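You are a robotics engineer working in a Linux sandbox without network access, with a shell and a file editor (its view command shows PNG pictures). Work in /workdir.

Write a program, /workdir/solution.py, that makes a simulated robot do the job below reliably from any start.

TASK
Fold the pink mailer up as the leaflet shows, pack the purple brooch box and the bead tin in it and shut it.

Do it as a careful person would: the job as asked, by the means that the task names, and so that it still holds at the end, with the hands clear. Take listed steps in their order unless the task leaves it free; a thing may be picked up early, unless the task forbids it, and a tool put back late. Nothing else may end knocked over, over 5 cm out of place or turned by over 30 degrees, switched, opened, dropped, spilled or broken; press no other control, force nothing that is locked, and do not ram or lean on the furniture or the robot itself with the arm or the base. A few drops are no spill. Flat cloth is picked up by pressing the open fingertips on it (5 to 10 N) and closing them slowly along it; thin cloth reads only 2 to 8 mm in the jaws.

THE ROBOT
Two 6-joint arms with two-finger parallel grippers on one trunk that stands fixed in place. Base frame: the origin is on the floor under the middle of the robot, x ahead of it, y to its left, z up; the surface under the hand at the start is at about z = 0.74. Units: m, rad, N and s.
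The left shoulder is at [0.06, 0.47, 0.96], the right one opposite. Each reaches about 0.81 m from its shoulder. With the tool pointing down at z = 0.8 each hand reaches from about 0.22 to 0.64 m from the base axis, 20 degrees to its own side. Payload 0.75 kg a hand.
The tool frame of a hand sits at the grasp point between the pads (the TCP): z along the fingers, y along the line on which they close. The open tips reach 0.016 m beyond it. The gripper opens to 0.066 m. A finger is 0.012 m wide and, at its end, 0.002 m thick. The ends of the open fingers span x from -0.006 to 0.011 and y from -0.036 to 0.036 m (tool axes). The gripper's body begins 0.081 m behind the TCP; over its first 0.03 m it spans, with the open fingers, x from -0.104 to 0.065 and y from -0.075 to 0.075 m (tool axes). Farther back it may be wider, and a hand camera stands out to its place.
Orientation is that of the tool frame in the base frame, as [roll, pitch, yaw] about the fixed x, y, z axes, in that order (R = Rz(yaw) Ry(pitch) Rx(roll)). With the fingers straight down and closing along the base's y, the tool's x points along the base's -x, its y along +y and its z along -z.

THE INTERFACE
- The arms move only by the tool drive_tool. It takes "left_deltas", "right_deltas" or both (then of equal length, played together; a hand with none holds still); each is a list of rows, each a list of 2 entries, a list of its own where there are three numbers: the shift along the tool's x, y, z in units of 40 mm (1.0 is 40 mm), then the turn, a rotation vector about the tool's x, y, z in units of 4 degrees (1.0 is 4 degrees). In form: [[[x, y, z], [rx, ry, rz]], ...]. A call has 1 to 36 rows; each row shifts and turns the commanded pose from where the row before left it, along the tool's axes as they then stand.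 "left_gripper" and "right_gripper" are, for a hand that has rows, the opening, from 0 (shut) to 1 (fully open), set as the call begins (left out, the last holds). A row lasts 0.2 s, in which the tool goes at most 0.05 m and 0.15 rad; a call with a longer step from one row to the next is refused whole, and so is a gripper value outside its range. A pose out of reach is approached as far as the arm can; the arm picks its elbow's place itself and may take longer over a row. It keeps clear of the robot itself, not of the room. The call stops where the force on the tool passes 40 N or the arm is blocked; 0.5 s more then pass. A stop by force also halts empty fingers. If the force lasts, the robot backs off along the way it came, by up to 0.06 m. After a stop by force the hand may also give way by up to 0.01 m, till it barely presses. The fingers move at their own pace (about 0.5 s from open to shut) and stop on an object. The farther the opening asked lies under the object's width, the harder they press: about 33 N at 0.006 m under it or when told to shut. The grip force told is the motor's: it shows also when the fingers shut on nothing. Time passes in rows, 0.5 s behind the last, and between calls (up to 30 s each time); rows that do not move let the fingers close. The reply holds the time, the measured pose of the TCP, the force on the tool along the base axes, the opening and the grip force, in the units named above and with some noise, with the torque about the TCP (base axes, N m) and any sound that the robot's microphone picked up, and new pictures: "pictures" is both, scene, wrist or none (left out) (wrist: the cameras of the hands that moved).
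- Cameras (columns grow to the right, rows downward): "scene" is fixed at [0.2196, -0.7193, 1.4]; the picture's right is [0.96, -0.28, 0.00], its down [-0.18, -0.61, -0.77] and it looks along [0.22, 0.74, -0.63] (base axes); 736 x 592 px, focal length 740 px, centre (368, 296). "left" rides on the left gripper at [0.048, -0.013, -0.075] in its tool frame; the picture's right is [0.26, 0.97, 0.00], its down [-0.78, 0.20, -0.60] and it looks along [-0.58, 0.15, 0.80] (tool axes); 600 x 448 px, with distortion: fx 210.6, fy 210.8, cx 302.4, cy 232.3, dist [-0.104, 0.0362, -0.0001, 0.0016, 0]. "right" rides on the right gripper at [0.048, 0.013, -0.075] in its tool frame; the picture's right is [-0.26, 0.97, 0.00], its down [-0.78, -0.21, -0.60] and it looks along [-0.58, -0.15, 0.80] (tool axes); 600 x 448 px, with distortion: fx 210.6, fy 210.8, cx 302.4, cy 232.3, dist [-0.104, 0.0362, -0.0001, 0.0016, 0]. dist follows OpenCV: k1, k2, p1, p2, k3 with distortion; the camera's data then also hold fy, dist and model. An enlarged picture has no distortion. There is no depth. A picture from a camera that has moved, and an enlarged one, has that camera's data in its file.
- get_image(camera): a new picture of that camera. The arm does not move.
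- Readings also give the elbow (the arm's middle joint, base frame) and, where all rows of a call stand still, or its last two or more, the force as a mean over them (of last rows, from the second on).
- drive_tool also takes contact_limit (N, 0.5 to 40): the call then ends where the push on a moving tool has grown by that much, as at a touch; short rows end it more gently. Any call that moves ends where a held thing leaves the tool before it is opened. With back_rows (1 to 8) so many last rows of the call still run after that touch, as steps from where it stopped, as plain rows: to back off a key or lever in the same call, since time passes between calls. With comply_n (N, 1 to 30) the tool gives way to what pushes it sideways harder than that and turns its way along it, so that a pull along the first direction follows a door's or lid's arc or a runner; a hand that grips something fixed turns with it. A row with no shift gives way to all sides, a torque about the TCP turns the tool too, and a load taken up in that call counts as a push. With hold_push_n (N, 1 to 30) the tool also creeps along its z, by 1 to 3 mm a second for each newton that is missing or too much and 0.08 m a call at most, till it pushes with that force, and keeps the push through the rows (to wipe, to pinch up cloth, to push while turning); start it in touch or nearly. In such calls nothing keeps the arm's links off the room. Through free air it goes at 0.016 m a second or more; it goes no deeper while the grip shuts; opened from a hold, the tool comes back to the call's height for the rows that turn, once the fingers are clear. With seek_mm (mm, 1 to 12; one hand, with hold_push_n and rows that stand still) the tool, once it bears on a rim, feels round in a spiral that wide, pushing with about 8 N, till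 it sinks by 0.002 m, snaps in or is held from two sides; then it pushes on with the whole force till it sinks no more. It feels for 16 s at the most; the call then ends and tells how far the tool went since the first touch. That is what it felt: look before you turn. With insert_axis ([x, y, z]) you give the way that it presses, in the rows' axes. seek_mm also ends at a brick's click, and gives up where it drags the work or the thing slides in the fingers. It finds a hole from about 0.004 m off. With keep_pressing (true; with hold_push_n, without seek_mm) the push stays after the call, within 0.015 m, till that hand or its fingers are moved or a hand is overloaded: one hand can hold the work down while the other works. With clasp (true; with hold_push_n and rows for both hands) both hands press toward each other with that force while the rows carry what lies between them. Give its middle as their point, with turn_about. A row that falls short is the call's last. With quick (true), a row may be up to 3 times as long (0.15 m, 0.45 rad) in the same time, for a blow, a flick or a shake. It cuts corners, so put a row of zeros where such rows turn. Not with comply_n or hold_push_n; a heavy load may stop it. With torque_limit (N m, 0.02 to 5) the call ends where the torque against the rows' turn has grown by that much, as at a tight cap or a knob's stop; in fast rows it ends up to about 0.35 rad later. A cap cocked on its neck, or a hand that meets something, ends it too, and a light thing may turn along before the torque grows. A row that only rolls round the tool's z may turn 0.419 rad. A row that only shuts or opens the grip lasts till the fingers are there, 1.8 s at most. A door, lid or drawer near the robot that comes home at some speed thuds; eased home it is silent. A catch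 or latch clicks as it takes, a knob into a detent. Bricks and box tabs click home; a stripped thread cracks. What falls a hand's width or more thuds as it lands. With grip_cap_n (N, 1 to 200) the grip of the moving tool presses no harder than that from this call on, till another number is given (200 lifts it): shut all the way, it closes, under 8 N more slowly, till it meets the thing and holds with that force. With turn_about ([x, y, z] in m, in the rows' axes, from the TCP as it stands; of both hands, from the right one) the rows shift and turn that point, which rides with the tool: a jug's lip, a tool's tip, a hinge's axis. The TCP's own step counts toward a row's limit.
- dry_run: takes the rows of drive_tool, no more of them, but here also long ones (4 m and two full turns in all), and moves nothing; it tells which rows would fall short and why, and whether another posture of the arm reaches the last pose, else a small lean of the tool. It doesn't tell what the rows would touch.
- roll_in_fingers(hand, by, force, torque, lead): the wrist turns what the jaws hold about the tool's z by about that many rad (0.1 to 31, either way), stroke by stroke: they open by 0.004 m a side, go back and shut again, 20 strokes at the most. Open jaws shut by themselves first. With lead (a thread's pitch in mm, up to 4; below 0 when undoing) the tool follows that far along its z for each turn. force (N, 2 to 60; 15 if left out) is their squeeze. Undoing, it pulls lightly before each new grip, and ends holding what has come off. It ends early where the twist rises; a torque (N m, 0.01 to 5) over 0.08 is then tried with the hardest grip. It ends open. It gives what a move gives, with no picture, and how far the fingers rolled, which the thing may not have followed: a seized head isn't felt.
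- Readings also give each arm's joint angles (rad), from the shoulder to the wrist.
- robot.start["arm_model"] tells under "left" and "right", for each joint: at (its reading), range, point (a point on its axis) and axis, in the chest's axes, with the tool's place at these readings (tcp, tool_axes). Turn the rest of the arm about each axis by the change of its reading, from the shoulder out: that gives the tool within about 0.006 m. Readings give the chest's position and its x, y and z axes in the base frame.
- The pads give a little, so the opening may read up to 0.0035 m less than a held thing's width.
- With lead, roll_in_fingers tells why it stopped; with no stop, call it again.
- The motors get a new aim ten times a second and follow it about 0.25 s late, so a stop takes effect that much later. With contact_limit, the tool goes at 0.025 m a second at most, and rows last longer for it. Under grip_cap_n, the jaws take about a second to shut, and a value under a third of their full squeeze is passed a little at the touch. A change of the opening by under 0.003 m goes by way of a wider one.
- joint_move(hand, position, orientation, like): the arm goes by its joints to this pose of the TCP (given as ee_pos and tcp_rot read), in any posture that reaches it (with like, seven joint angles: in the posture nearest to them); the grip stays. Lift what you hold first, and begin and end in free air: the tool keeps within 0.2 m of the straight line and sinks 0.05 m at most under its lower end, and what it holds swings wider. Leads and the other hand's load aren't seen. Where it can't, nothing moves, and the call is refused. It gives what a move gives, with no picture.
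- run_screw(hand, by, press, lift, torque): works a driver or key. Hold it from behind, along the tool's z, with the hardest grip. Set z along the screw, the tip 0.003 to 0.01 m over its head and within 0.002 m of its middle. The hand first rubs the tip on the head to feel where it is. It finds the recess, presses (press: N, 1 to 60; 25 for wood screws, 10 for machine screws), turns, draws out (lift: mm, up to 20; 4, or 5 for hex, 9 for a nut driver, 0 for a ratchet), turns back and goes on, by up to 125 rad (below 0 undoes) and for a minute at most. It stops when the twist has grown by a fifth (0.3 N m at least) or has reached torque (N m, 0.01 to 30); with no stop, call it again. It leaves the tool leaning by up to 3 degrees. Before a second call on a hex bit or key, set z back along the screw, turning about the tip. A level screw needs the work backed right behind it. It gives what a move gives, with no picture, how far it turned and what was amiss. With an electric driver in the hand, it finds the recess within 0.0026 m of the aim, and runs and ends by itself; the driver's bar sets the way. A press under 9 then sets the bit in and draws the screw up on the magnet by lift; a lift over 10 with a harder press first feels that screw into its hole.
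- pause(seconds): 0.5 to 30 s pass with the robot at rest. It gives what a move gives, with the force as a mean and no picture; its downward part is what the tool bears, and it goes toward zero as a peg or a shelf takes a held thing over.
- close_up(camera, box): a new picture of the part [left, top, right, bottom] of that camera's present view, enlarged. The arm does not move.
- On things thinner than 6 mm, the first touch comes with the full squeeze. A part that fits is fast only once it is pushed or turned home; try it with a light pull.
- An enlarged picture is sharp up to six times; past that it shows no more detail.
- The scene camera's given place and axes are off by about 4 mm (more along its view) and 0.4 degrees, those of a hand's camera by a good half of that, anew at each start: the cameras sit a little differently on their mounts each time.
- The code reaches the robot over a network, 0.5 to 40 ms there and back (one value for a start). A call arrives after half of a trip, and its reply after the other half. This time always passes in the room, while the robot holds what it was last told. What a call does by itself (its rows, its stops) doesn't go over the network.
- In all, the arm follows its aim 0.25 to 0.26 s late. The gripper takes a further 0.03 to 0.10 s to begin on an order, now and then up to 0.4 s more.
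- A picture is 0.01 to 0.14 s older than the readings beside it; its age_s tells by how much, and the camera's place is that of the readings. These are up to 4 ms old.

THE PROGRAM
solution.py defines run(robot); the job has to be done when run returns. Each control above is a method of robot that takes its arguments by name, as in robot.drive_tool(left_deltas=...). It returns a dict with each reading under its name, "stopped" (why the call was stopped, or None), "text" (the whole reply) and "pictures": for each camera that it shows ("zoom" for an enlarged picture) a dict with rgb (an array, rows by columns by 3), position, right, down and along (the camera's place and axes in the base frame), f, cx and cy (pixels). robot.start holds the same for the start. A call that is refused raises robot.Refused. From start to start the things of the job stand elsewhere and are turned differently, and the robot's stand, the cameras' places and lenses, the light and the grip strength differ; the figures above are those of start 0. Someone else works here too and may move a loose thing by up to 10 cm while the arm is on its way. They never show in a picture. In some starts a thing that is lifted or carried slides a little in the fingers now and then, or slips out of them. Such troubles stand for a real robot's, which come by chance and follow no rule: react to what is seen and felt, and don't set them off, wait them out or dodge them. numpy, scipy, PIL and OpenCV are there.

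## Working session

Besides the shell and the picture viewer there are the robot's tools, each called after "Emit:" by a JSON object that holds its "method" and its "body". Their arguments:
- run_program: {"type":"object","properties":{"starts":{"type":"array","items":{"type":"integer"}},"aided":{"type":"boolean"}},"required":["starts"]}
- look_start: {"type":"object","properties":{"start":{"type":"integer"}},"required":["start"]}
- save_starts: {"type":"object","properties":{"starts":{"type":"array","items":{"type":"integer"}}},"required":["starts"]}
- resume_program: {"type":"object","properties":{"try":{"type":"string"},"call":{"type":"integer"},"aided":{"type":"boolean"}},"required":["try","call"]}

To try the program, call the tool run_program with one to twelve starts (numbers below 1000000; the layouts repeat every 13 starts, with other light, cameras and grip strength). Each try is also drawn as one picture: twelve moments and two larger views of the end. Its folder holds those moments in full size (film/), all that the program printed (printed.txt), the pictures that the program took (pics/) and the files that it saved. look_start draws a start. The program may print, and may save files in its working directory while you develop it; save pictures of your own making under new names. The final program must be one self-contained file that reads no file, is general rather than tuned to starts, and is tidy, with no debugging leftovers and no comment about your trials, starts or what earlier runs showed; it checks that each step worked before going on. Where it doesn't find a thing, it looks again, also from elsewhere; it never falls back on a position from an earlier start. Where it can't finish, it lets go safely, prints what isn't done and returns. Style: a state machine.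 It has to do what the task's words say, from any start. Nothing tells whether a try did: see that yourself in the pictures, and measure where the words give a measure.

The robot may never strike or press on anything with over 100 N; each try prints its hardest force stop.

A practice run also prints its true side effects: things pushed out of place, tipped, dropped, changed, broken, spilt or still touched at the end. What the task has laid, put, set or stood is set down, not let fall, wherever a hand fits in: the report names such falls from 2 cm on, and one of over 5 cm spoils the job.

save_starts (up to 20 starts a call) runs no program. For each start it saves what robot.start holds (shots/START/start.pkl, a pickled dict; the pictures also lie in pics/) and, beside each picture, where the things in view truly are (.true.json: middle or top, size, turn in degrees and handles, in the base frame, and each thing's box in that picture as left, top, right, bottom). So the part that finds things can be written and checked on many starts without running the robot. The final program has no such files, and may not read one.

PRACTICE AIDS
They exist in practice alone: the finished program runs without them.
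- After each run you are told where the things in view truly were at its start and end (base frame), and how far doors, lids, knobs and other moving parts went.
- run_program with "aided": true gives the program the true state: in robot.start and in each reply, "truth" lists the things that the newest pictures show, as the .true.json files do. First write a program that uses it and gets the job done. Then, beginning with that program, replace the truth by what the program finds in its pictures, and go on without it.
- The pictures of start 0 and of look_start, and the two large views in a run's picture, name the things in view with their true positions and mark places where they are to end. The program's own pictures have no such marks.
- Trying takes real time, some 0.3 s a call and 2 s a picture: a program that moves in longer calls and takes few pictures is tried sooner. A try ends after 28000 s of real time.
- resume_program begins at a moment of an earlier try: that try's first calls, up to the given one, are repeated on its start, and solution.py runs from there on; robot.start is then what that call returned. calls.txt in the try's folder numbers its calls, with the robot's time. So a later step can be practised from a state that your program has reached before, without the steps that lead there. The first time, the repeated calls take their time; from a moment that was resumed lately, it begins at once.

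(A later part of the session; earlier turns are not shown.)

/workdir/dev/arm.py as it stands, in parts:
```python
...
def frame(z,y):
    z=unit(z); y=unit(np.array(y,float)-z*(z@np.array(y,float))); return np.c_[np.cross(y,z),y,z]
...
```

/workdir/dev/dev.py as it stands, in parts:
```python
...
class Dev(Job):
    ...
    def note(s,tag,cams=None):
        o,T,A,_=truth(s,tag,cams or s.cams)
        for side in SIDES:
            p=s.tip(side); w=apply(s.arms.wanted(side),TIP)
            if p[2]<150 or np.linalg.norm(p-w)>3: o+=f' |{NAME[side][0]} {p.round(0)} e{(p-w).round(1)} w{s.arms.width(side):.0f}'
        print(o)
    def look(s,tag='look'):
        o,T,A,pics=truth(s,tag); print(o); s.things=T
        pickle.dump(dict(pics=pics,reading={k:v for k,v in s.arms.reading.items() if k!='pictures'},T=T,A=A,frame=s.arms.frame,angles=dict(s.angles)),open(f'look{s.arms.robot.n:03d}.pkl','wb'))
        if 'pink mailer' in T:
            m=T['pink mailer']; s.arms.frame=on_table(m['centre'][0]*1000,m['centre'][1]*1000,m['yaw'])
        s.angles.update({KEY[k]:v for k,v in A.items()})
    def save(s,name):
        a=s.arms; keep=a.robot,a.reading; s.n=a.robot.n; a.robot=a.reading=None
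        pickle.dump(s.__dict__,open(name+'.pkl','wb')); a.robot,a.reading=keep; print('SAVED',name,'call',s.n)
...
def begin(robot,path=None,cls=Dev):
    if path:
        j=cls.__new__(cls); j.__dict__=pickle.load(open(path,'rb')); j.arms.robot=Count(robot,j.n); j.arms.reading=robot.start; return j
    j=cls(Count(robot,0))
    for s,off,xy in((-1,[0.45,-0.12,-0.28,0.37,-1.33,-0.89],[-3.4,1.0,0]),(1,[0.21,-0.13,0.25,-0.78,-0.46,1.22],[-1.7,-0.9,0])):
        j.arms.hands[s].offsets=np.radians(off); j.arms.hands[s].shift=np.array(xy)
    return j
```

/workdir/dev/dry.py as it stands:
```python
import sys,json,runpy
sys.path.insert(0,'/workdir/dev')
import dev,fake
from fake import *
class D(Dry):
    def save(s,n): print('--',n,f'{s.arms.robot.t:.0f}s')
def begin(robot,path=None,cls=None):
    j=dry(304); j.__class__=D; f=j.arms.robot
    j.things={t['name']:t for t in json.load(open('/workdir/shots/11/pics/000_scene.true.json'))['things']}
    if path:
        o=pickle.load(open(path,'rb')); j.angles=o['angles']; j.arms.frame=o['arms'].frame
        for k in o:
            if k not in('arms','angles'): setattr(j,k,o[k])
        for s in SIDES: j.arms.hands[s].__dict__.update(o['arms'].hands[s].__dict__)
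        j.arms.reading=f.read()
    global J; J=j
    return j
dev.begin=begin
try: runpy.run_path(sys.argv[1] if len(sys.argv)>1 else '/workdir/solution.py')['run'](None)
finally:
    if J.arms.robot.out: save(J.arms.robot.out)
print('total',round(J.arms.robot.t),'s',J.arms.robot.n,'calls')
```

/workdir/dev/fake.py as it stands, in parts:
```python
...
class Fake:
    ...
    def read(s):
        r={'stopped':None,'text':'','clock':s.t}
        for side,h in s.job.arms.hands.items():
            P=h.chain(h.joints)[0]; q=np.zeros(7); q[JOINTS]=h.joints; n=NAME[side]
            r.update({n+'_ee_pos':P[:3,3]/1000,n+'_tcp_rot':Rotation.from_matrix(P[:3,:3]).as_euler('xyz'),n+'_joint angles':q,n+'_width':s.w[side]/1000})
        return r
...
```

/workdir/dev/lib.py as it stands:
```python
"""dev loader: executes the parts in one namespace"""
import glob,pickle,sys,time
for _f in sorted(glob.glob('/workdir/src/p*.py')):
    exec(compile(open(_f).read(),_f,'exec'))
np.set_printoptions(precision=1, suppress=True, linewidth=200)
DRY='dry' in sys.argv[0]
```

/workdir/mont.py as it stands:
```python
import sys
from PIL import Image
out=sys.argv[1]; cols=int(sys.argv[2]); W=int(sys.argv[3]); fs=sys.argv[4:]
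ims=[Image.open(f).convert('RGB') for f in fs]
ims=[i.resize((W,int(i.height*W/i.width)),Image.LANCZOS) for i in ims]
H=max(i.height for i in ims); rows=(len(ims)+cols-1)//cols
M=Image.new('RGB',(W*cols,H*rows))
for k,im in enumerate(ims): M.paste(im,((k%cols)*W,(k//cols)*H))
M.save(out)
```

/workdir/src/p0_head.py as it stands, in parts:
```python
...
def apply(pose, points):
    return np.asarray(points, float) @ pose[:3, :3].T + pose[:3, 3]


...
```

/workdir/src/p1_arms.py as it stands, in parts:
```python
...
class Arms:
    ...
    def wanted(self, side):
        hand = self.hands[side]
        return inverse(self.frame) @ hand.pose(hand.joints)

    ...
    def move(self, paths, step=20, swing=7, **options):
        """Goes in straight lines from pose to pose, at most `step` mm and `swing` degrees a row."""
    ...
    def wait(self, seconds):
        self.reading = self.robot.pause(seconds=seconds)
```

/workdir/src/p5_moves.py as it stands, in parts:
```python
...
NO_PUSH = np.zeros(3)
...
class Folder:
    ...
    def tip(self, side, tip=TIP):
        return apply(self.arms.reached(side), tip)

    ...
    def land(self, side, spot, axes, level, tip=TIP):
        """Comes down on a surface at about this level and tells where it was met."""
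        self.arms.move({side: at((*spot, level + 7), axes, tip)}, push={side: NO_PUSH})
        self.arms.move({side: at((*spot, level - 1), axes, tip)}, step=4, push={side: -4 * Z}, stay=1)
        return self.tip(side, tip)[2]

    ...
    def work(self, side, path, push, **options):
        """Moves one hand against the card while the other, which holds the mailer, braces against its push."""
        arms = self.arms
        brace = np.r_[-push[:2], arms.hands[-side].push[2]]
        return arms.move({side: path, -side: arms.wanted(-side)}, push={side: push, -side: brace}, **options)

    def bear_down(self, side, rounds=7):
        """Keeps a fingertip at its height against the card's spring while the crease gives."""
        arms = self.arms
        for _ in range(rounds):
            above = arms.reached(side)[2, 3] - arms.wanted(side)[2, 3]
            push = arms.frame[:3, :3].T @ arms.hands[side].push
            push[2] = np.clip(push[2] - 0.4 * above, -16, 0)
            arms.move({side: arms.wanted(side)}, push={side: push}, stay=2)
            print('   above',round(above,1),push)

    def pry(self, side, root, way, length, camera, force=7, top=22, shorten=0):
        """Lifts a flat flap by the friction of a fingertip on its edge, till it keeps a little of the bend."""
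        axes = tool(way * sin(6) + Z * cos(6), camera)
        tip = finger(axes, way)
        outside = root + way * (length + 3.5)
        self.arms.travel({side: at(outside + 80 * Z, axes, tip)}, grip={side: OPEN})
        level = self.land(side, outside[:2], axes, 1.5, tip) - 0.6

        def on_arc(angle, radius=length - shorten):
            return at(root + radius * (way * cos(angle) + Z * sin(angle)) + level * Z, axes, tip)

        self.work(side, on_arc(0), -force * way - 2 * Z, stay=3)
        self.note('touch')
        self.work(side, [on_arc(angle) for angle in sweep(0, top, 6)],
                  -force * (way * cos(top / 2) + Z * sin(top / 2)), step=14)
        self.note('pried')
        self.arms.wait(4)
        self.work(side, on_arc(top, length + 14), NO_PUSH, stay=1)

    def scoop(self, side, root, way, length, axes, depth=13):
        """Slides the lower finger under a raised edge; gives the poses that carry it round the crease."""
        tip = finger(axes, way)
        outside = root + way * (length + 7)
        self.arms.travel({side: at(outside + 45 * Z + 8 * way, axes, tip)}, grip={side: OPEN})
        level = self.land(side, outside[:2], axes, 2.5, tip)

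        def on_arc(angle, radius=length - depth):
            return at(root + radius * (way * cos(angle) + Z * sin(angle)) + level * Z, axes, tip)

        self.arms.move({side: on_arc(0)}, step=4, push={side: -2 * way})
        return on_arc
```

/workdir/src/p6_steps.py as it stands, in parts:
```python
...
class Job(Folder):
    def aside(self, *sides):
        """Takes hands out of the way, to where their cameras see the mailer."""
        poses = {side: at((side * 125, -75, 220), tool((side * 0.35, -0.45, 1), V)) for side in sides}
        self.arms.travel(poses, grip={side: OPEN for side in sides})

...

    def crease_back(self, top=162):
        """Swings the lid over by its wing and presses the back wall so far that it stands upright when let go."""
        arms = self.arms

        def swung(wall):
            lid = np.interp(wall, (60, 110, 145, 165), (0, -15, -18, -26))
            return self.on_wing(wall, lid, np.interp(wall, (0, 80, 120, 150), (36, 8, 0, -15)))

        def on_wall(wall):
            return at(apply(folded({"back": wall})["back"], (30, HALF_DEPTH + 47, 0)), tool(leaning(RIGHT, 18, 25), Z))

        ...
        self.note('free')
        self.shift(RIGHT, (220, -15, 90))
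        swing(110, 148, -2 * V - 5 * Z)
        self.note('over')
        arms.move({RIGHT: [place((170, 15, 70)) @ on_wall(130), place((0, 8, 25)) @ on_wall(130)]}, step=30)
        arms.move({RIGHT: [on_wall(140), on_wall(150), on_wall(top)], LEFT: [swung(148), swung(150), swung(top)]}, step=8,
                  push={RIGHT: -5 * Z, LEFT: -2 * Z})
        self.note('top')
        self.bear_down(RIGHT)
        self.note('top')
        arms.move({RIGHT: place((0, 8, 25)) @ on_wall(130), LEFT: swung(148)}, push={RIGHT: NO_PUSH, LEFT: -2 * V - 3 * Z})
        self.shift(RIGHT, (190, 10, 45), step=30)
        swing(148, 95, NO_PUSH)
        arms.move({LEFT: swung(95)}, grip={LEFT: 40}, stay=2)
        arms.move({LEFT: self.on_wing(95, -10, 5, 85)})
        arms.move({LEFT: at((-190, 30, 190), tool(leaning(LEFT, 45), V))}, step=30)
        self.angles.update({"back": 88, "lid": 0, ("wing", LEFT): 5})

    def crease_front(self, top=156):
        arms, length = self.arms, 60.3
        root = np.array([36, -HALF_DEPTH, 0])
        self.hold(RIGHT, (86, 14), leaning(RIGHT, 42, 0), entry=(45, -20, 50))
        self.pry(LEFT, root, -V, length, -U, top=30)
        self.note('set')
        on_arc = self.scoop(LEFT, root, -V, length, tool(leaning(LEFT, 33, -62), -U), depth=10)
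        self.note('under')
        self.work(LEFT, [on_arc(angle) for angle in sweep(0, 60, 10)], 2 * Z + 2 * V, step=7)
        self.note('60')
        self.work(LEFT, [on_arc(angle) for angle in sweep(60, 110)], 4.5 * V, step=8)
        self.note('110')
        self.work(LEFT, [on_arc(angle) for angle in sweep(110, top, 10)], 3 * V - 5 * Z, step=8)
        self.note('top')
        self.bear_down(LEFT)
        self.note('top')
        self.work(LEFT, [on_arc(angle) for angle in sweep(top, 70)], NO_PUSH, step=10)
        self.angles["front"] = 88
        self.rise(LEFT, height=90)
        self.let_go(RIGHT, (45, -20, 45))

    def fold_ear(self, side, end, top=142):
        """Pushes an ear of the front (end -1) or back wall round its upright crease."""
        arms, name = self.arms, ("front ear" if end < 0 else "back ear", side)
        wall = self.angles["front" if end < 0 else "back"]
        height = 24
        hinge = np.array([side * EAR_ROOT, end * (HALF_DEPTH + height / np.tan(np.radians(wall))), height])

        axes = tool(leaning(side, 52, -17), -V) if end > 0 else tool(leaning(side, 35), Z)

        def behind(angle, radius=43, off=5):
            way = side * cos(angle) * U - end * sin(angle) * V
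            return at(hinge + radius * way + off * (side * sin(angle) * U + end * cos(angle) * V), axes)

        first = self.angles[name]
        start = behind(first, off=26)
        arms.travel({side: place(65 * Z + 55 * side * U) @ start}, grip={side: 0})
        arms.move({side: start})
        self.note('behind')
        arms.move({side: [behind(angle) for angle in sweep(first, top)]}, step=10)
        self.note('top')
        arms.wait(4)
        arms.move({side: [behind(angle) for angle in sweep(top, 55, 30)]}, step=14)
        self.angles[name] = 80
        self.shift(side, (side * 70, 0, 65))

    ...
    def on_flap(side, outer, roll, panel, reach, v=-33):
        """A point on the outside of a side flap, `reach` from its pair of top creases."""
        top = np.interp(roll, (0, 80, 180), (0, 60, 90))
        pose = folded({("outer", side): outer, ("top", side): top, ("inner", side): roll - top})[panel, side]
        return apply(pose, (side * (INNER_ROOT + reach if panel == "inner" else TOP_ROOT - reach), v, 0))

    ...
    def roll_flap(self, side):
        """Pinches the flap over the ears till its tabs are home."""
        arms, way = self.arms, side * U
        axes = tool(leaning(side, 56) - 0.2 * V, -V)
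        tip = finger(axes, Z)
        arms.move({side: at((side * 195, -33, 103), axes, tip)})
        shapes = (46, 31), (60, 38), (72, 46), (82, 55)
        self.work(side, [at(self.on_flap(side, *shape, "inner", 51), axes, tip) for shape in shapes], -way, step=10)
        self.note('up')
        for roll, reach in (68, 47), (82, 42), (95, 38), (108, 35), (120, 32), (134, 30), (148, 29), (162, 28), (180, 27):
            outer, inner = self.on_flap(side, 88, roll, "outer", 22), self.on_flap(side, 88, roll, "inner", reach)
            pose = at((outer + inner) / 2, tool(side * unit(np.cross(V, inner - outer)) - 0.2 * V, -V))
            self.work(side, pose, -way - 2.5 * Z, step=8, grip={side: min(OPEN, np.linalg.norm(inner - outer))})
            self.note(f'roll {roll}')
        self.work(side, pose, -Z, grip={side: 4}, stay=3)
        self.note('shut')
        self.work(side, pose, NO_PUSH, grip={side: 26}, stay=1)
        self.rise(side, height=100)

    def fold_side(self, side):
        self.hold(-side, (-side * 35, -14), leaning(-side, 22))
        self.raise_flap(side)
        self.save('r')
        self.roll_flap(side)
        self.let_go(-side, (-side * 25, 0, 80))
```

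View /workdir/v/a.png

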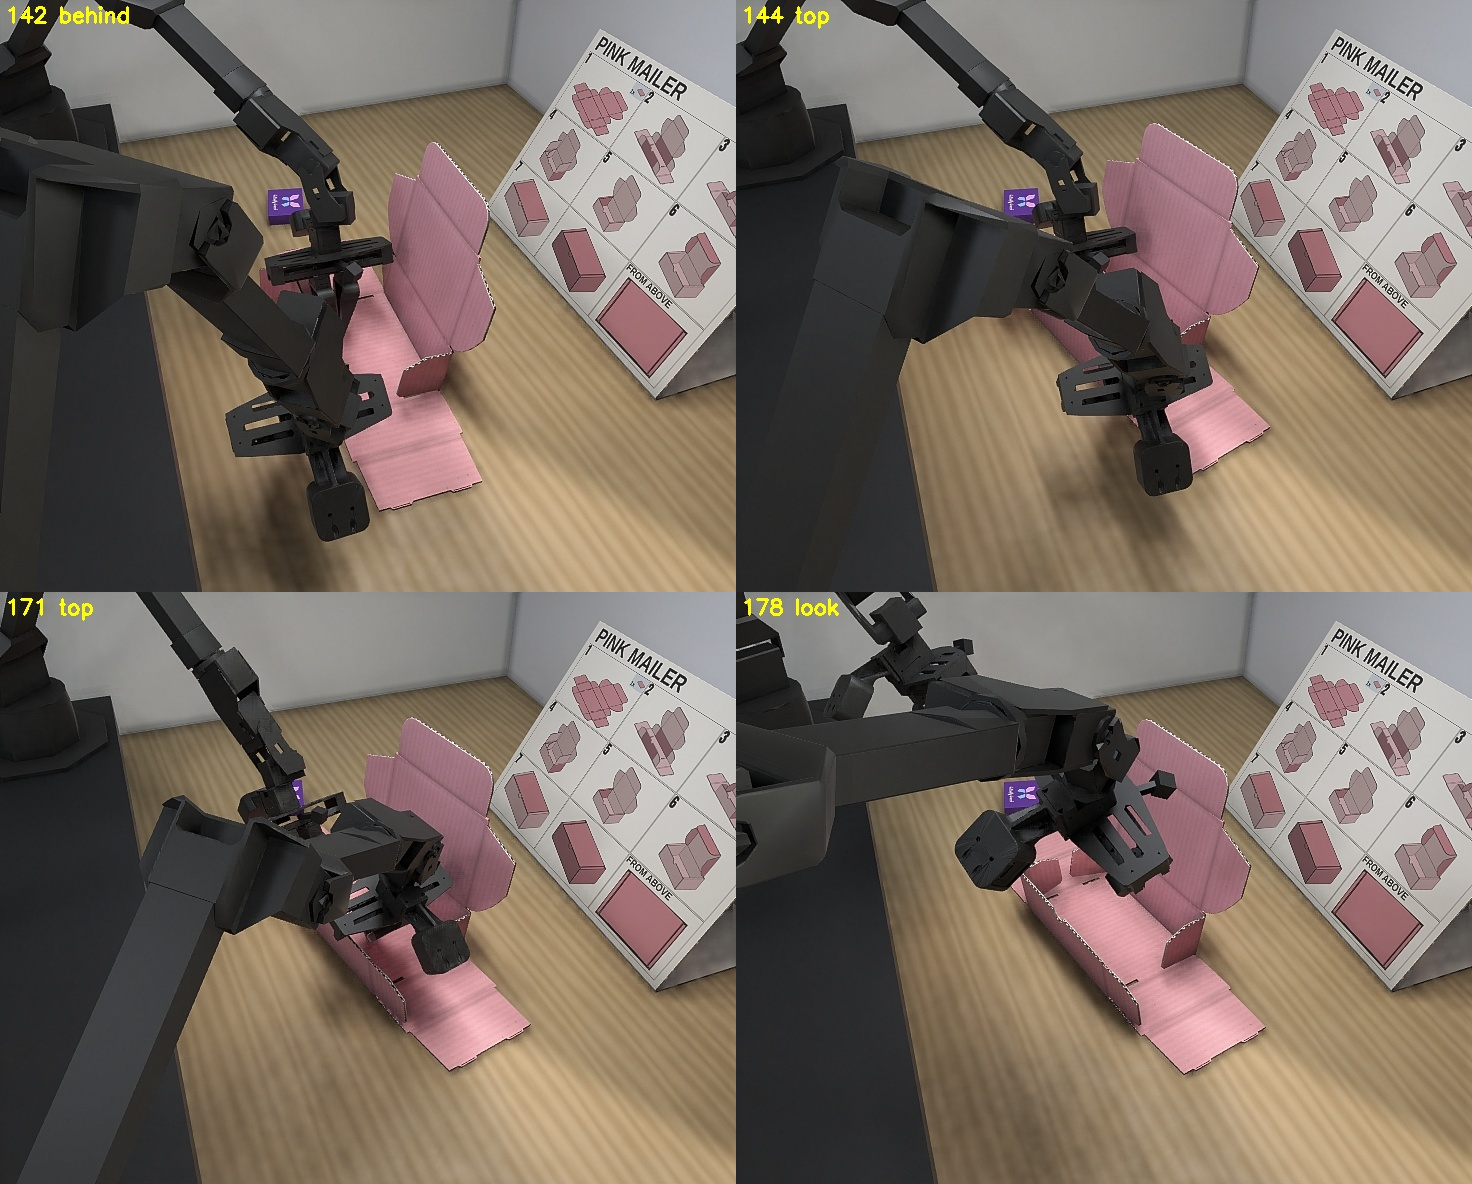

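```bash
cd /workdir && python3 - <<'E'
p='src/p6_steps.py'; s=open(p).read()
s=s.replace("        height = 24\n","        height = 15\n")
s=s.replace("def crease_front(self, top=156)","def crease_front(self, top=149)")
open(p,'w').write(s)
E
cat > solution.py <<'E'
import sys
sys.path.insert(0,'/workdir/dev')
from dev import *
def run(robot):
    j=begin(robot,'/workdir/runs/038_start11/b.pkl'); j.cams=('scene','left')
    j.fold_side(LEFT); j.aside(*SIDES); j.look(); j.save('a')
E
python3 dev/dry.py 2>&1 | tail -40 | cut -c1-200; ls runs/036_start11 runs/035_start11 | tr '\n' ' '; tail -25 runs/036_start11/printed.txt | cut -c1-220
```

```text
39s fold_side:182>raise_flap:155 L pitch=15
46s fold_side:182>raise_flap:158 L pitch=15
-- r 46s
50s fold_side:184>roll_flap:168 Lfinger/Lfront ear=2
51s fold_side:184>roll_flap:173 Lfinger/Lfront ear=-0 L pitch=15
52s fold_side:184>roll_flap:173 L pitch=8 Lfinger/Lfront ear=-0
53s fold_side:184>roll_flap:173 L pitch=14 Lfinger/Lfront ear=-0
54s fold_side:184>roll_flap:173 Lfinger/Lfront ear=-0
54s fold_side:184>roll_flap:173 Lfinger/Lfront ear=-0
55s fold_side:184>roll_flap:173 Lfinger/Lfront ear=-1
56s fold_side:184>roll_flap:173 Lfinger/Lfront ear=-1
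57s fold_side:184>roll_flap:173 Lfinger/Lfront ear=-1 hands=19
58s fold_side:184>roll_flap:173 Lfinger/Lfront ear=-1 hands=2 Lfinger/front=5
60s fold_side:184>roll_flap:175 Lfinger/front=6 Lfinger/Lfront ear=-1 hands=2
60s fold_side:184>roll_flap:177 Lfinger/front=3 Lfinger/Lfront ear=0 hands=2
62s fold_side:184>roll_flap:178 hands=0
62s fold_side:185>let_go:49 hands=14
64s fold_side:185>let_go:50 hands=9
72s aside:8 hands=5
-- a 73s
total 73 s 37 calls
runs/035_start11: a.pkl calls.txt film film.png log.txt look245.pkl pics printed.txt r.pkl s191.jpg s192.jpg s194.jpg s195.jpg s198.jpg s199.jpg s204.jpg s205.jpg s207.jpg s208.jpg s211.jpg s212.jpg s215.jpg s216.jpg s220.jpg s221.jpg s224.jpg s225.jpg s228.jpg s229.jpg s232.jpg s233.jpg s235.jpg s236.jpg s243.jpg s244.jpg s245.jpg solution.py  runs/036_start11: a.pkl calls.txt film film.png log.txt look238.pkl pics printed.txt r.pkl s191.jpg s193.jpg s196.jpg s201.jpg s203.jpg s206.jpg s209.jpg s211.jpg s213.jpg s215.jpg s217.jpg s219.jpg s221.jpg s223.jpg s225.jpg s227.jpg s229.jpg s236.jpg s237.jpg s238.jpg solution.py [191 348s] touch: M=424,-5,-95 bw=76 fw=84 l=2 lbe=83 lfe=84 rbe=83 rfe=68 |l [-37. -16.   5.] e[-1.5 -1.8 -0. ] w0 |r [194.  -3.   4.] e[1.1 0.5 0.5] w66
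[193 349s] pried: M=424,-5,-95 bw=76 fw=84 l=2 lbe=83 lfe=84 rbe=83 rfe=68 riw=16 row=6 rwt=26 |l [-36. -16.   5.] e[-0.8 -1.8 -0.2] w0 |r [174.  -3.  58.] e[-7.5  1.   2.9] w66
[196 355s] set: M=424,-5,-95 bw=76 fw=84 l=2 lbe=83 lfe=84 rbe=83 rfe=68 riw=2 rwt=9 |l [-35. -16.   5.] e[-0.4 -1.5 -0.1] w0 |r [190.  -5.  63.] e[-3.8 -0.9  1.9] w66
[201 361s] under: M=424,-4,-95 bw=76 fw=84 l=2 lbe=83 lfe=84 rbe=83 rfe=68 riw=4 rwt=11 |l [-36. -16.   5.] e[-0.7 -1.8 -0.1] w0 |r [185.  -9.  28.] e[-5.5 -4.6  1.7] w66
[203 366s] over: M=424,-4,-95 bw=76 fw=76 l=2 lbe=83 lfe=84 rbe=95 rfe=95 riw=13 row=92 rwt=27 |l [-36. -16.   5.] e[-0.7 -1.7 -0.2] w0 |r [ 57.  -5. 116.] e[-0.5 -1.3  1.2] w66
[206 372s] rest: M=424,-4,-95 bw=76 fw=76 l=2 lbe=83 lfe=84 rfe=75 riw=5 rwt=12 |l [-36. -16.   5.] e[-0.7 -1.8 -0.1] w0 |r [179.  -5. 152.] e[-3.5 -1.2  2.6] w66
SAVED r call 206
[209 378s] up: M=424,-4,-95 bw=76 fw=75 l=2 lbe=83 lfe=84 rbe=99 rfe=99 riw=14 row=92 rwt=28 |l [-36. -16.   5.] e[-0.8 -1.8 -0.2] w0 |r [ 84. -34.  76.] e[-1.4 -0.6 -0.5] w66
[211 379s] roll 68: M=424,-4,-95 bw=76 fw=75 l=2 lbe=83 lfe=84 rbe=108 rfe=106 riw=16 row=94 rwt=42 |l [-36. -16.   5.] e[-0.8 -1.7 -0.2] w0 |r [ 77. -32.  67.] e[0.2 1.3 3. ] w66
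[213 380s] roll 82: M=424,-4,-95 bw=76 fw=75 l=2 lbe=83 lfe=84 rbe=108 rfe=106 riw=15 row=94 rwt=55 |l [-36. -16.   5.] e[-1.  -1.6 -0.3] w0 |r [ 76. -30.  62.] e[-1.1  3.4  4.6] w59
[215 381s] roll 95: M=424,-4,-95 bw=76 fw=75 l=2 lbe=83 lfe=84 rbe=110 rfe=107 riw=35 row=94 rwt=54 |l [-36. -16.   5.] e[-1.2 -1.6 -0.3] w0 |r [ 78. -28.  54.] e[-0.5  5.   1.4] w51
[217 381s] roll 108: M=424,-4,-95 bw=76 fw=75 l=2 lbe=83 lfe=84 rbe=105 rfe=103 riw=62 row=94 rwt=42 |l [-36. -16.   5.] e[-1.3 -1.5 -0.3] w0 |r [ 80. -28.  52.] e[-0.5  5.1  3.1] w41
[219 383s] roll 120: M=424,-4,-95 bw=75 fw=75 l=2 lbe=83 lfe=84 rbe=94 rfe=94 riw=90 row=91 rwt=34 |l [-36. -15.   5.] e[-1.2 -1.5  0. ] w0 |r [ 83. -29.  46.] e[-0.1  3.8  0.3] w38
[221 384s] roll 134: M=424,-3,-95 bw=75 fw=75 l=2 lbe=83 lfe=84 rbe=94 rfe=94 riw=99 row=91 rwt=30 |l [-36. -15.   5.] e[-1.3 -1.4 -0.1] w0 |r [ 84. -30.  46.] e[-1.7  3.5  3.1] w32
[223 385s] roll 148: M=424,-3,-95 bw=76 fw=75 l=2 lbe=83 lfe=84 rbe=93 rfe=93 riw=106 row=91 rwt=28 |l [-36. -15.   5.] e[-1.4 -1.3 -0.1] w0 |r [ 85. -29.  47.] e[-3.5  3.7  6.7] w28
[225 386s] roll 162: M=424,-3,-95 bw=76 fw=76 l=2 lbe=83 lfe=84 rbe=93 rfe=93 riw=109 row=91 rwt=29 |l [-36. -15.   5.] e[-1.4 -1.3 -0.2] w0 |r [ 86. -29.  48.] e[-5.8  3.6  8.9] w28
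[227 388s] roll 180: M=424,-3,-95 bw=77 fw=77 l=2 lbe=83 lfe=84 rbe=93 rfe=93 riw=109 row=91 rwt=29 |l [-36. -15.   5.] e[-1.4 -1.3 -0.1] w0 |r [ 86. -29.  52.] e[-9.8  3.8 14.1] w32
[229 389s] shut: M=424,-3,-95 bw=77 fw=77 l=2 lbe=83 lfe=84 rbe=92 rfe=92 riw=111 row=91 rwt=29 |l [-36. -15.   5.] e[-1.4 -1.3 -0. ] w0 |r [ 87. -29.  52.] e[-9.3  3.8 14.1] w31
[238 403s] look: M=424,-3,-95 bw=77 fw=77 l=2 lbe=83 lfe=84 llw=3 rbe=83 rfe=78 riw=64 row=52 rwt=27
SAVED a call 238
```

```bash
cd /workdir && python3 - <<'E'
p='src/p6_steps.py'; s=open(p).read()
a=s.index("        for roll, reach in (68, 47)"); b=s.index("            pose = at((outer + inner) / 2")
s=s[:a]+"""        for roll, depth, reach in ((68, 22, 47), (82, 22, 39), (95, 22, 32), (108, 23, 28), (120, 24, 26),
                                   (134, 26, 26), (148, 28, 27), (162, 31, 30), (180, 34, 34)):
            outer, inner = self.on_flap(side, 88, roll, "outer", depth), self.on_flap(side, 88, roll, "inner", reach)
"""+s[b:]
open(p,'w').write(s)
E
python3 dev/dry.py 2>&1 | tail -40 | cut -c1-200
```

```text
39s fold_side:183>raise_flap:155 L pitch=15
46s fold_side:183>raise_flap:158 L pitch=15
-- r 46s
50s fold_side:185>roll_flap:168 Lfinger/Lfront ear=2
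51s fold_side:185>roll_flap:174 Lfinger/Lfront ear=-0 L pitch=15
52s fold_side:185>roll_flap:174 L pitch=8 Lfinger/Lfront ear=-0
53s fold_side:185>roll_flap:174 L pitch=9 Lfinger/Lfront ear=-0
54s fold_side:185>roll_flap:174 L pitch=12 Lfinger/Lfront ear=-0
54s fold_side:185>roll_flap:174 L pitch=15 Lfinger/Lfront ear=-0
55s fold_side:185>roll_flap:174 Lfinger/Lfront ear=-1
56s fold_side:185>roll_flap:174 Lfinger/Lfront ear=-0
57s fold_side:185>roll_flap:174 Lfinger/Lfront ear=-0
57s fold_side:185>roll_flap:174 Lfinger/Lfront ear=-1
59s fold_side:185>roll_flap:176 Lfinger/Lfront ear=-1
60s fold_side:185>roll_flap:178 Lfinger/Lfront ear=7
61s fold_side:185>roll_flap:179 Lfinger/Lfront ear=6
-- a 72s
total 72 s 37 calls
```

Emit:
{"method": "resume_program", "body": {"try": "038_start11", "call": 180, "aided": true}}

```text
start 11: the program ran to its end; ended at 364 s after 22 calls; force stops 1, the hardest at 46 N; side effects: order box is still touched; picture: runs/039_start11/film.png
truly, at the start (base frame, m): pink mailer middle [0.304, 0.0, 0.741], turned -88.0 degrees; purple brooch box middle [0.402, 0.331, 0.749], turned -103.0 degrees; pink mailer inside top [0.308, 0.001, 0.743], turned -88.0 degrees; bead tin middle [0.474, -0.226, 0.748], turned 56.0 degrees; pink mailer right outer wall middle [0.31, -0.128, 0.741], turned to 0.0 degrees (shut 90.0, open 0.0); pink mailer right wall top middle [0.311, -0.162, 0.741], turned to 0.0 degrees (shut 90.0, open 0.0); pink mailer right back ear middle [0.4, -0.118, 0.741], turned to 0.0 degrees (shut 90.0, open 0.0); pink mailer right inner wall middle [0.313, -0.196, 0.741], turned to 0.0 degrees (shut 90.0, open 0.0); pink mailer right front ear middle [0.219, -0.126, 0.741], turned to -0.0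 degrees (shut 90.0, open 0.0); pink mailer left back ear middle [0.39, 0.126, 0.741], turned to 0.0 degrees (shut 90.0, open 0.0); pink mailer left inner wall middle [0.296, 0.196, 0.741], turned to 0.0 degrees (shut 90.0, open 0.0); pink mailer left wall top middle [0.297, 0.163, 0.741], turned to 0.0 degrees (shut 90.0, open 0.0); pink mailer back wall middle [0.397, 0.004, 0.741], turned to -0.0 degrees (shut 90.0, open 0.0); pink mailer left outer wall middle [0.299, 0.129, 0.741], turned to 0.0 degrees (shut 90.0, open 0.0); pink mailer right lid wing middle [0.493, -0.101, 0.741], turned to 0.0 degrees (shut 90.0, open 0.0); pink mailer front wall middle [0.213, -0.004, 0.741], turned to 0.0 degrees (shut 90.0, open 0.0)
truly, at the end (base frame, m): pink mailer middle [0.432, 0.013, 0.741], turned -76.0 degrees; purple brooch box middle [0.402, 0.331, 0.749], turned -103.0 degrees; pink mailer inside top [0.436, 0.014, 0.743], turned -76.0 degrees; pink mailer left inner wall middle [0.386, 0.204, 0.742], turned to 0.3 degrees (shut 90.0, open 0.0); pink mailer front wall middle [0.369, -0.002, 0.771], turned to 82.3 degrees (shut 90.0, open 0.0); pink mailer left wall top middle [0.394, 0.172, 0.742], turned to 0.2 degrees (shut 90.0, open 0.0); pink mailer right back ear middle [0.494, -0.073, 0.775], turned to 83.8 degrees (shut 90.0, open 0.0); pink mailer back wall middle [0.497, 0.029, 0.772], turned to 80.6 degrees (shut 90.0, open 0.0); pink mailer right outer wall middle [0.463, -0.112, 0.742], turned to 0.1 degrees (shut 90.0, open 0.0); pink mailer right front ear middle [0.399, -0.12, 0.771], turned to 4.0 degrees (shut 90.0, open 0.0); pink mailer left outer wall middle [0.402, 0.139, 0.742], turned to 0.0 degrees (shut 90.0, open 0.0); pink mailer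 right wall top middle [0.471, -0.145, 0.742], turned to 0.9 degrees (shut 90.0, open 0.0); pink mailer left front ear middle [0.372, 0.1, 0.774], turned to 81.8 degrees (shut 90.0, open 0.0); pink mailer left back ear middle [0.448, 0.119, 0.775], turned to 80.9 degrees (shut 90.0, open 0.0); pink mailer lid middle [0.511, 0.032, 0.861], turned to 0.3 degrees (shut 90.0, open 0.0); pink mailer right lid wing middle [0.537, -0.074, 0.862], turned to 0.1 degrees (shut 90.0, open 0.0)
truly, parts that move: pink mailer right outer wall turns from 90 (shut) to 0 (open) degrees: 0 at the start, -0.1 to 0.2 on the way, 0.1 at the end; pink mailer right wall top turns from 90 (shut) to 0 (open) degrees: 0 at the start, -0.1 to 1.2 on the way, 0.9 at the end; pink mailer right back ear turns from 90 (shut) to 0 (open) degrees: 0 at the start, -17.3 to 146.1 on the way, 83.8 at the end; pink mailer right inner wall turns from 90 (shut) to 0 (open) degrees: 0 at the start, 0 to 0.1 on the way, 0.1 at the end; pink mailer right front ear turns from 90 (shut) to 0 (open) degrees: -0 at the start, -37.4 to 27.3 on the way, 4 at the end; pink mailer left back ear turns from 90 (shut) to 0 (open) degrees: 0 at the start, -17.2 to 141.1 on the way, 80.9 at the end; pink mailer left inner wall turns from 90 (shut) to 0 (open) degrees: 0 at the start, 0 to 0.3 on the way, 0.3 at the end; pink mailer left wall top turns from 90 (shut) to 0 (open) degrees: 0 at the start, -0.2 to 0.5 on the way, 0.2 at the end
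[191 351s] touch: M=432,13,-76 bw=81 fw=82 lbe=81 lfe=82 llw=4 rbe=84 rfe=4 |l [-191.   -5.    7.] e[ 1.7 -1.2  2.6] w66 |r [ 34. -14.   5.] e[-1.1 -0.2 -0.1] w0
[194 352s] pried: M=433,13,-76 bw=81 fw=82 lbe=81 lfe=82 llw=4 rbe=84 rfe=4 |l [-170.  -10.   60.] e[11.5 -6.   3.7] w66 |r [ 34. -14.   5.] e[-1.2 -0.3 -0. ] w0
[198 358s] set: M=432,13,-76 bw=81 fw=82 lbe=81 lfe=82 llw=4 rbe=84 rfe=4 |l [-194.   -6.   63.] e[-0.1 -2.3  1.3] w66 |r [ 34. -14.   5.] e[-1.3 -0.3 -0.1] w0
[202] STOPPED stopped in row 3 (left hand): the force on the tool passed its limit a
```

```bash
cd /workdir && cut -c1-190 runs/039_start11/log.txt | sed 's/| r.*//'; grep -E '^(18[5-9]|19[0-3]) ' runs/036_start11/log.txt | sed 's/s l .*| r/ r/' | cut -c1-190; python3 mont.py v/a.png 2 736 runs/039_start11/s190.jpg runs/039_start11/s191.jpg
```

```text
181 337s l p[320 128 234] F[ 1 0 -5] q[ 62 3 109 -26 50 -83] w65.9 
182 338s l p[320 128 234] F[ 1 0 -4] q[ 62 3 108 -26 50 -83] w65.9 
183 339s l p[320 128 234] F[ 1 0 -4] q[ 62 3 108 -26 50 -83] w65.9 
184 340s l p[320 128 234] F[ 1 -1 -4] q[ 62 3 108 -26 50 -83] w65.9 
185 342s l p[320 128 235] F[ 1 -2 -4] q[ 62 3 108 -26 50 -83] w65.9 
186 347s l p[378 210 97] F[-5 3 3] q[ 37 21 106 5 50 50] w65.9 
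187 348s l p[378 211 24] F[1 0 4] q[ 37 30 108 6 39 48] w65.9 
188 350s l p[378 211 18] F[-2 2 16] q[ 37 31 109 6 38 48] w65.9 
189 351s l p[382 205 20] F[-2 7 -2] q[ 37 31 108 6 37 48] w65.9 
192 352s l p[383 184 73] F[ 0 -1 -7] q[ 40 26 104 6 45 50] w65.9 
195 357s l p[384 184 75] F[ 2 -2 -7] q[ 40 26 104 5 45 50] w65.9 
196 358s l p[381 208 76] F[ 6 -5 -5] q[ 37 24 107 5 47 49] w65.9 
199 361s l p[372 233 82] F[ 7 -3 -8] q[ 23 17 140 122 35 -74] w65.9 
200 362s l p[373 226 45] F[-4 2 6] q[ 25 26 139 132 38 -83] w65.9 
201 363s l p[374 227 40] F[-10 10 27] q[ 24 27 138 133 39 -84] w64.6 
202 364s l p[374 227 40] F[-2 0 2] q[ 25 27 138 134 39 -83] w65.6 
185 337 r p[ 331 -128 236] F[ 2 1 -3] q[ 57 1 110 -18 43 -103] w66.1
186 338 r p[ 331 -128 237] F[ 1 1 -2] q[ 57 1 110 -18 43 -103] w66.1
187 344 r p[ 400 -198 100] F[-9 -6 0] q[ 36 24 101 7 52 38] w66.1
188 346 r p[ 400 -199 31] F[2 2 4] q[ 36 32 103 8 41 36] w66.1
189 347 r p[ 399 -200 20] F[1 0 6] q[ 36 34 103 8 40 36] w66.0
190 348 r p[ 403 -198 20] F[-3 -9 -4] q[ 36 34 103 8 40 36] w66.1
192 349 r p[ 405 -179 74] F[ 0 -5 -5] q[38 28 99 7 47 39] w66.1
```

View /workdir/v/a.png

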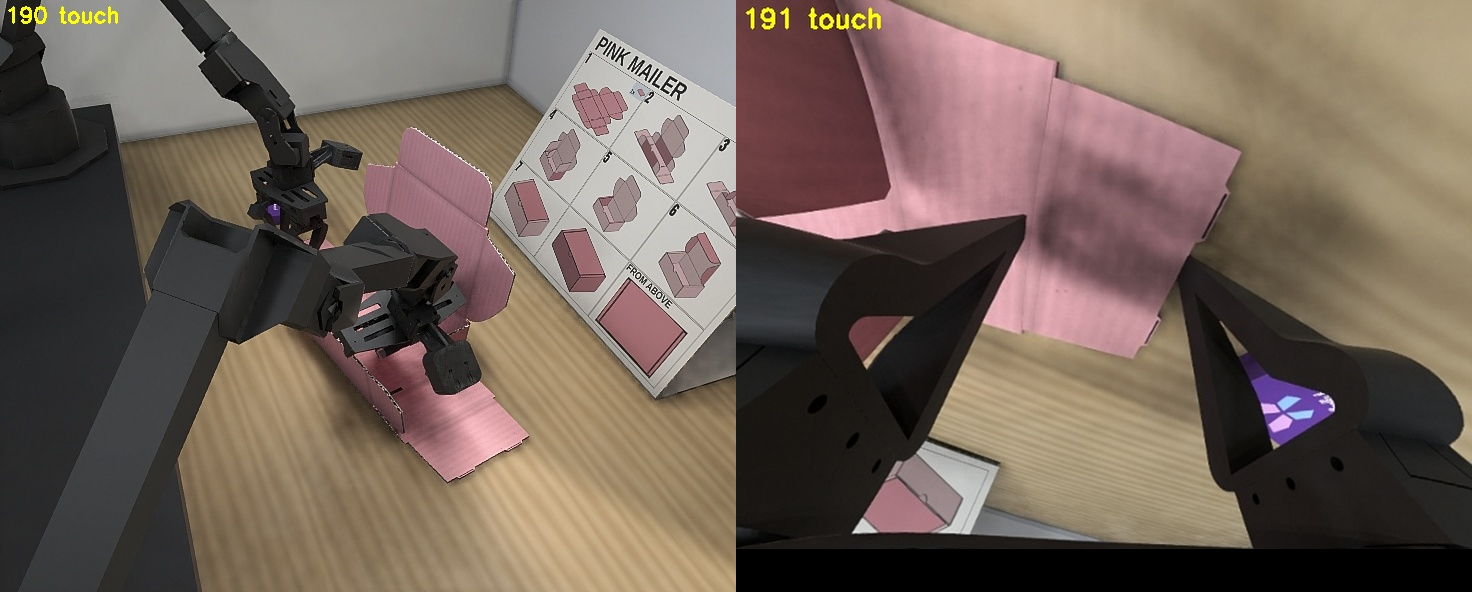

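```bash
cd /workdir && grep -l "hold_push_n\|contact_limit\|comply_n" runs/*/solution.py dev/*.py; grep -h "hold_push_n\|contact_limit\|comply_n" runs/*/solution.py dev/*.py | sort | uniq | cut -c1-200 | head; for f in $(grep -l "hold_push_n" runs/*/solution.py | head -3); do echo $f; head -c 2500 $(dirname $f)/printed.txt; done
```

```text
(no output)
```

```bash
cd /workdir && python3 - <<'E'
p='src/p5_moves.py'; s=open(p).read()
a=s.index("    def bear_down("); b=s.index("    def pry(")
s=s[:a]+'''    def insist(self, side, ways, rounds, most=16):
        """Keeps a hand at its place along some directions, against the card's spring, while a crease gives."""
        arms = self.arms
        for _ in range(rounds):
            off = self.tip(side) - apply(arms.wanted(side), TIP)
            push = arms.frame[:3, :3].T @ arms.hands[side].push - 0.3 * sum(way * (way @ off) for way in ways)
            arms.move({side: arms.wanted(side)}, push={side: push * min(1, most / np.linalg.norm(push))}, stay=2)
            print('   off',off.round(1),push)

'''+s[b:]
s=s.replace("self.work(side, on_arc(0), -force * way - 2 * Z, stay=3)","self.work(side, on_arc(0, length - 1), -(force + 2) * way - 6 * Z, stay=3)")
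s=s.replace("""-force * (way * cos(top / 2) + Z * sin(top / 2)), step=14)
        self.note('pried')
        self.arms.wait(4)
""","""-force * (way * cos(top / 2) + Z * sin(top / 2)), step=9)
        self.insist(side, [Z * cos(top) - way * sin(top)], 4)
        self.note('pried')
""")
s=s.replace("""        level = self.land(side, outside[:2], axes, 2.5, tip)
""","""        level = self.land(side, outside[:2], axes, 3, tip) + 1.5
        self.arms.move({side: at((*outside[:2], level), axes, tip)}, push={side: NO_PUSH}, stay=1)
        self.note('low')
""")
s=s.replace("self.arms.move({side: on_arc(0)}, step=4, push={side: -2 * way})","self.arms.move({side: on_arc(0)}, step=5)")
s=s.replace("step=4, push={side: -4 * Z}, stay=1)","step=4, push={side: -3 * Z}, stay=1)")
open(p,'w').write(s)
p='src/p6_steps.py'; s=open(p).read()
s=s.replace("self.bear_down(RIGHT)","self.insist(RIGHT, [V, Z], 7)").replace("self.bear_down(LEFT)","self.insist(LEFT, [Z], 7)")
s=s.replace("(30, HALF_DEPTH + 47, 0)","(30, HALF_DEPTH + 50, 0)").replace("def crease_back(self, top=162)","def crease_back(self, top=158)")
s=s.replace("self.pry(LEFT, root, -V, length, -U, top=30)","self.pry(LEFT, root, -V, length, -U, top=25)")
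open(p,'w').write(s)
E
python3 dev/dry.py 2>&1 | grep -v "off\|ear=" | tail -40 | cut -c1-200
```

```text
41s fold_side:183>raise_flap:155 L pitch=15
47s fold_side:183>raise_flap:158 L pitch=15
-- r 47s
-- a 74s
total 74 s 41 calls
```

Emit:
{"method": "resume_program", "body": {"try": "038_start11", "call": 180, "aided": true}}

```text
start 11: the program ran to its end; ended at 387 s after 51 calls; force stops 0; side effects: order box is still touched; order box left side is still touched; order box left inner is still touched; picture: runs/040_start11/film.png
truly, at the start (base frame, m): pink mailer middle [0.304, 0.0, 0.741], turned -88.0 degrees; purple brooch box middle [0.402, 0.331, 0.749], turned -103.0 degrees; pink mailer inside top [0.308, 0.001, 0.743], turned -88.0 degrees; bead tin middle [0.474, -0.226, 0.748], turned 56.0 degrees; pink mailer right outer wall middle [0.31, -0.128, 0.741], turned to 0.0 degrees (shut 90.0, open 0.0); pink mailer right wall top middle [0.311, -0.162, 0.741], turned to 0.0 degrees (shut 90.0, open 0.0); pink mailer right back ear middle [0.4, -0.118, 0.741], turned to 0.0 degrees (shut 90.0, open 0.0); pink mailer right inner wall middle [0.313, -0.196, 0.741], turned to 0.0 degrees (shut 90.0, open 0.0); pink mailer right front ear middle [0.219, -0.126, 0.741], turned to -0.0 degrees (shut 90.0, open 0.0); pink mailer left back ear middle [0.39, 0.126, 0.741], turned to 0.0 degrees (shut 90.0, open 0.0); pink mailer left inner wall middle [0.296, 0.196, 0.741], turned to 0.0 degrees (shut 90.0, open 0.0); pink mailer left wall top middle [0.297, 0.163, 0.741], turned to 0.0 degrees (shut 90.0, open 0.0); pink mailer back wall middle [0.397, 0.004, 0.741], turned to -0.0 degrees (shut 90.0, open 0.0); pink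 mailer left outer wall middle [0.299, 0.129, 0.741], turned to 0.0 degrees (shut 90.0, open 0.0); pink mailer right lid wing middle [0.493, -0.101, 0.741], turned to 0.0 degrees (shut 90.0, open 0.0); pink mailer front wall middle [0.213, -0.004, 0.741], turned to 0.0 degrees (shut 90.0, open 0.0)
truly, at the end (base frame, m): pink mailer middle [0.432, 0.015, 0.741], turned -77.0 degrees; purple brooch box middle [0.402, 0.331, 0.749], turned -103.0 degrees; pink mailer inside top [0.435, 0.016, 0.743], turned -77.0 degrees; pink mailer left front ear middle [0.373, 0.093, 0.774], turned to 101.0 degrees (shut 90.0, open 0.0); pink mailer left wall top middle [0.41, 0.106, 0.804], turned to 66.0 degrees (shut 90.0, open 0.0); pink mailer left inner wall middle [0.418, 0.075, 0.798], turned to 36.5 degrees (shut 90.0, open 0.0); pink mailer left outer wall middle [0.409, 0.11, 0.772], turned to 91.7 degrees (shut 90.0, open 0.0); pink mailer front wall middle [0.368, 0.0, 0.771], turned to 81.8 degrees (shut 90.0, open 0.0); pink mailer right back ear middle [0.493, -0.071, 0.775], turned to 83.6 degrees (shut 90.0, open 0.0); pink mailer back wall middle [0.497, 0.031, 0.772], turned to 79.9 degrees (shut 90.0, open 0.0); pink mailer right outer wall middle [0.461, -0.11, 0.742], turned to 0.4 degrees (shut 90.0, open 0.0); pink mailer right front ear middle [0.398, -0.119, 0.771], turned to 3.9 degrees (shut 90.0, open 0.0); pink mailer right wall top middle [0.469, -0.143, 0.742], turned to 0.8 degrees (shut 90.0, open 0.0); pink mailer left lid wing middle [0.485, 0.141, 0.862], turned to 3.7 degrees (shut 90.0, open 0.0); pink mailer lid middle [0.512, 0.034, 0.861], turned to 0.1 degrees (shut 90.0, open 0.0); pink mailer right lid wing middle [0.537, -0.072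, 0.862], turned to 0.1 degrees (shut 90.0, open 0.0)
truly, parts that move: pink mailer right outer wall turns from 90 (shut) to 0 (open) degrees: 0 at the start, 0 to 0.4 on the way, 0.4 at the end; pink mailer right wall top turns from 90 (shut) to 0 (open) degrees: 0 at the start, 0 to 1 on the way, 0.8 at the end; pink mailer right back ear turns from 90 (shut) to 0 (open) degrees: 0 at the start, 0 to 83.8 on the way, 83.6 at the end; pink mailer right inner wall turns from 90 (shut) to 0 (open) degrees: 0 at the start, 0 to 0.1 on the way, 0.1 at the end; pink mailer right front ear turns from 90 (shut) to 0 (open) degrees: -0 at the start, -0 to 4 on the way, 3.9 at the end; pink mailer left back ear turns from 90 (shut) to 0 (open) degrees: 0 at the start, 0 to 109.2 on the way, 100.8 at the end; pink mailer left inner wall turns from 90 (shut) to 0 (open) degrees: 0 at the start, 0 to 36.5 on the way, 36.5 at the end; pink mailer left wall top turns from 90 (shut) to 0 (open) degrees: 0 at the start, 0 to 71.1 on the way, 66 at the end
[191 351s] touch: M=430,19,-76 bw=80 fw=82 lbe=81 lfe=82 rbe=84 rfe=4 |l [-197.   -6.    5.] e[-5.9 -2.4  0.4] w66 |r [ 27. -16.   5.] e[-7.6 -2.  -0.1] w0
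   off [ 5.4 -1.2  3.4] [ 5.2  0.  -2.7]
   off [ 5.2 -1.   4. ] [ 4.5  0.  -4.3]
   off [ 1.6 -2.6 -2. ] [ 4.7  0.  -3.9]
   off [ 1.2 -2.9 -2.3] [ 4.9  0.  -3.5]
[198 358s] pried: M=431,18,-77 bw=80 fw=82 lbe=81 lfe=82 liw=14 llw=4 low=7 lwt=22 rbe=84 rfe=4 |l [-180.   -7.   54.] e[ 1.2 -2.9 -2.3] w66 |r [ 28. -16.   5.] e[-7.2 -2.1 -0.1] w0
[201 359s] set: M=431,18,-77 bw=80 fw=82 lbe=81 lfe=82 liw=2 llw=4 lwt=8 rbe=84 rfe=4 |l [-193.   -6.   63.] e[ 1.3 -1.8  1.8] w66 |r [ 28. -16.   5.] e[-7.1 -2.  -0.3] w0
[207 364s] low: M=431,18,-77 bw=80 fw=82 lbe=81 lfe=82 liw=2 lwt=8 rbe=84 rfe=4 |l [-208.   -6.   33.] e[ 1.8 -2.   3.8] w66 |r [ 28. -16.   5.] e[-6.9 -2.3 -0.3] w0
[210 366s] under: M=431,17,-77 bw=80 fw=82 lbe=81 lfe=82 liw=3 llw=4 lwt=8 rbe=84 rfe=4 |l [-196.   -5.   28.] e[-6.  -0.7 -1.5] w66 |r [ 29. -16.   5.] e[-6.5 -2.1 -0.4] w0
[213 371s] over: M=431,17,-77 bw=80 fw=82 lbe=103 lfe=106 liw=13 llw=4 low=92 lwt=26 rbe=84 rfe=4 |l [-60.  -6. 115.] e[-1.9 -2.  -0.2] w66 |r [ 29. -16.   5.] e[-6.4 -2.3 -0.2] w0
[217 378s] rest: M=431,17,-77 bw=80 fw=82 lbe=81 lfe=82 liw=4 llw=4 low=50 lwt=12 rbe=84 rfe=4 |l [-180.   -6.  151.] e[ 2.6 -1.8  1.3] w66 |r [ 29. -16.   5.] e[-6.3 -2.4 -0.2] w0
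SAVED r call 217
[221 383s] up: M=431,17,-77 bw=80 fw=82 lbe=100 lfe=102 liw=14 llw=4 low=92 lwt=30 rbe=84 rfe=4 |l [-86. -37.  74.] e[-1.3 -3.6 -1.8] w66 |r [ 29. -16.   5.] e[-6.1 -2.4 -0.3] w0
[224 384s] roll 68: M=431,17,-77 bw=80 fw=82 lbe=109 lfe=118 liw=15 llw=4 low=93 lwt=48 rbe=84 rfe=4 |l [-80. -34.  63.] e[-3.5 -0.7 -0.5] w66 |r [ 29. -16.   5.] e[-6.  -2.5 -0.3] w0
[227 385s] roll 82: M=431,16,-77 bw=80 fw=82 lbe=102 lfe=105 liw=16 llw=4 low=92 lwt=64 rbe=84 rfe=4 |l [-82. -33.  56.] e[-3.1 -0.2 -1.4] w56 |r [ 30. -16.   5.] e[-5.3 -2.3 -0.3] w0
[230 386s] roll 95: M=432,15,-77 bw=80 fw=82 lbe=103 lfe=107 liw=17 llw=4 low=92 lwt=71 rbe=84 rfe=4 |l [-83. -33.  54.] e[-1.8  0.4  1.4] w46 |r [ 30. -16.   5.] e[-4.7 -2.2 -0.3] w0
[231] STOPPED stopped in row 1 (left hand): the held thing left the tool; the comman
```

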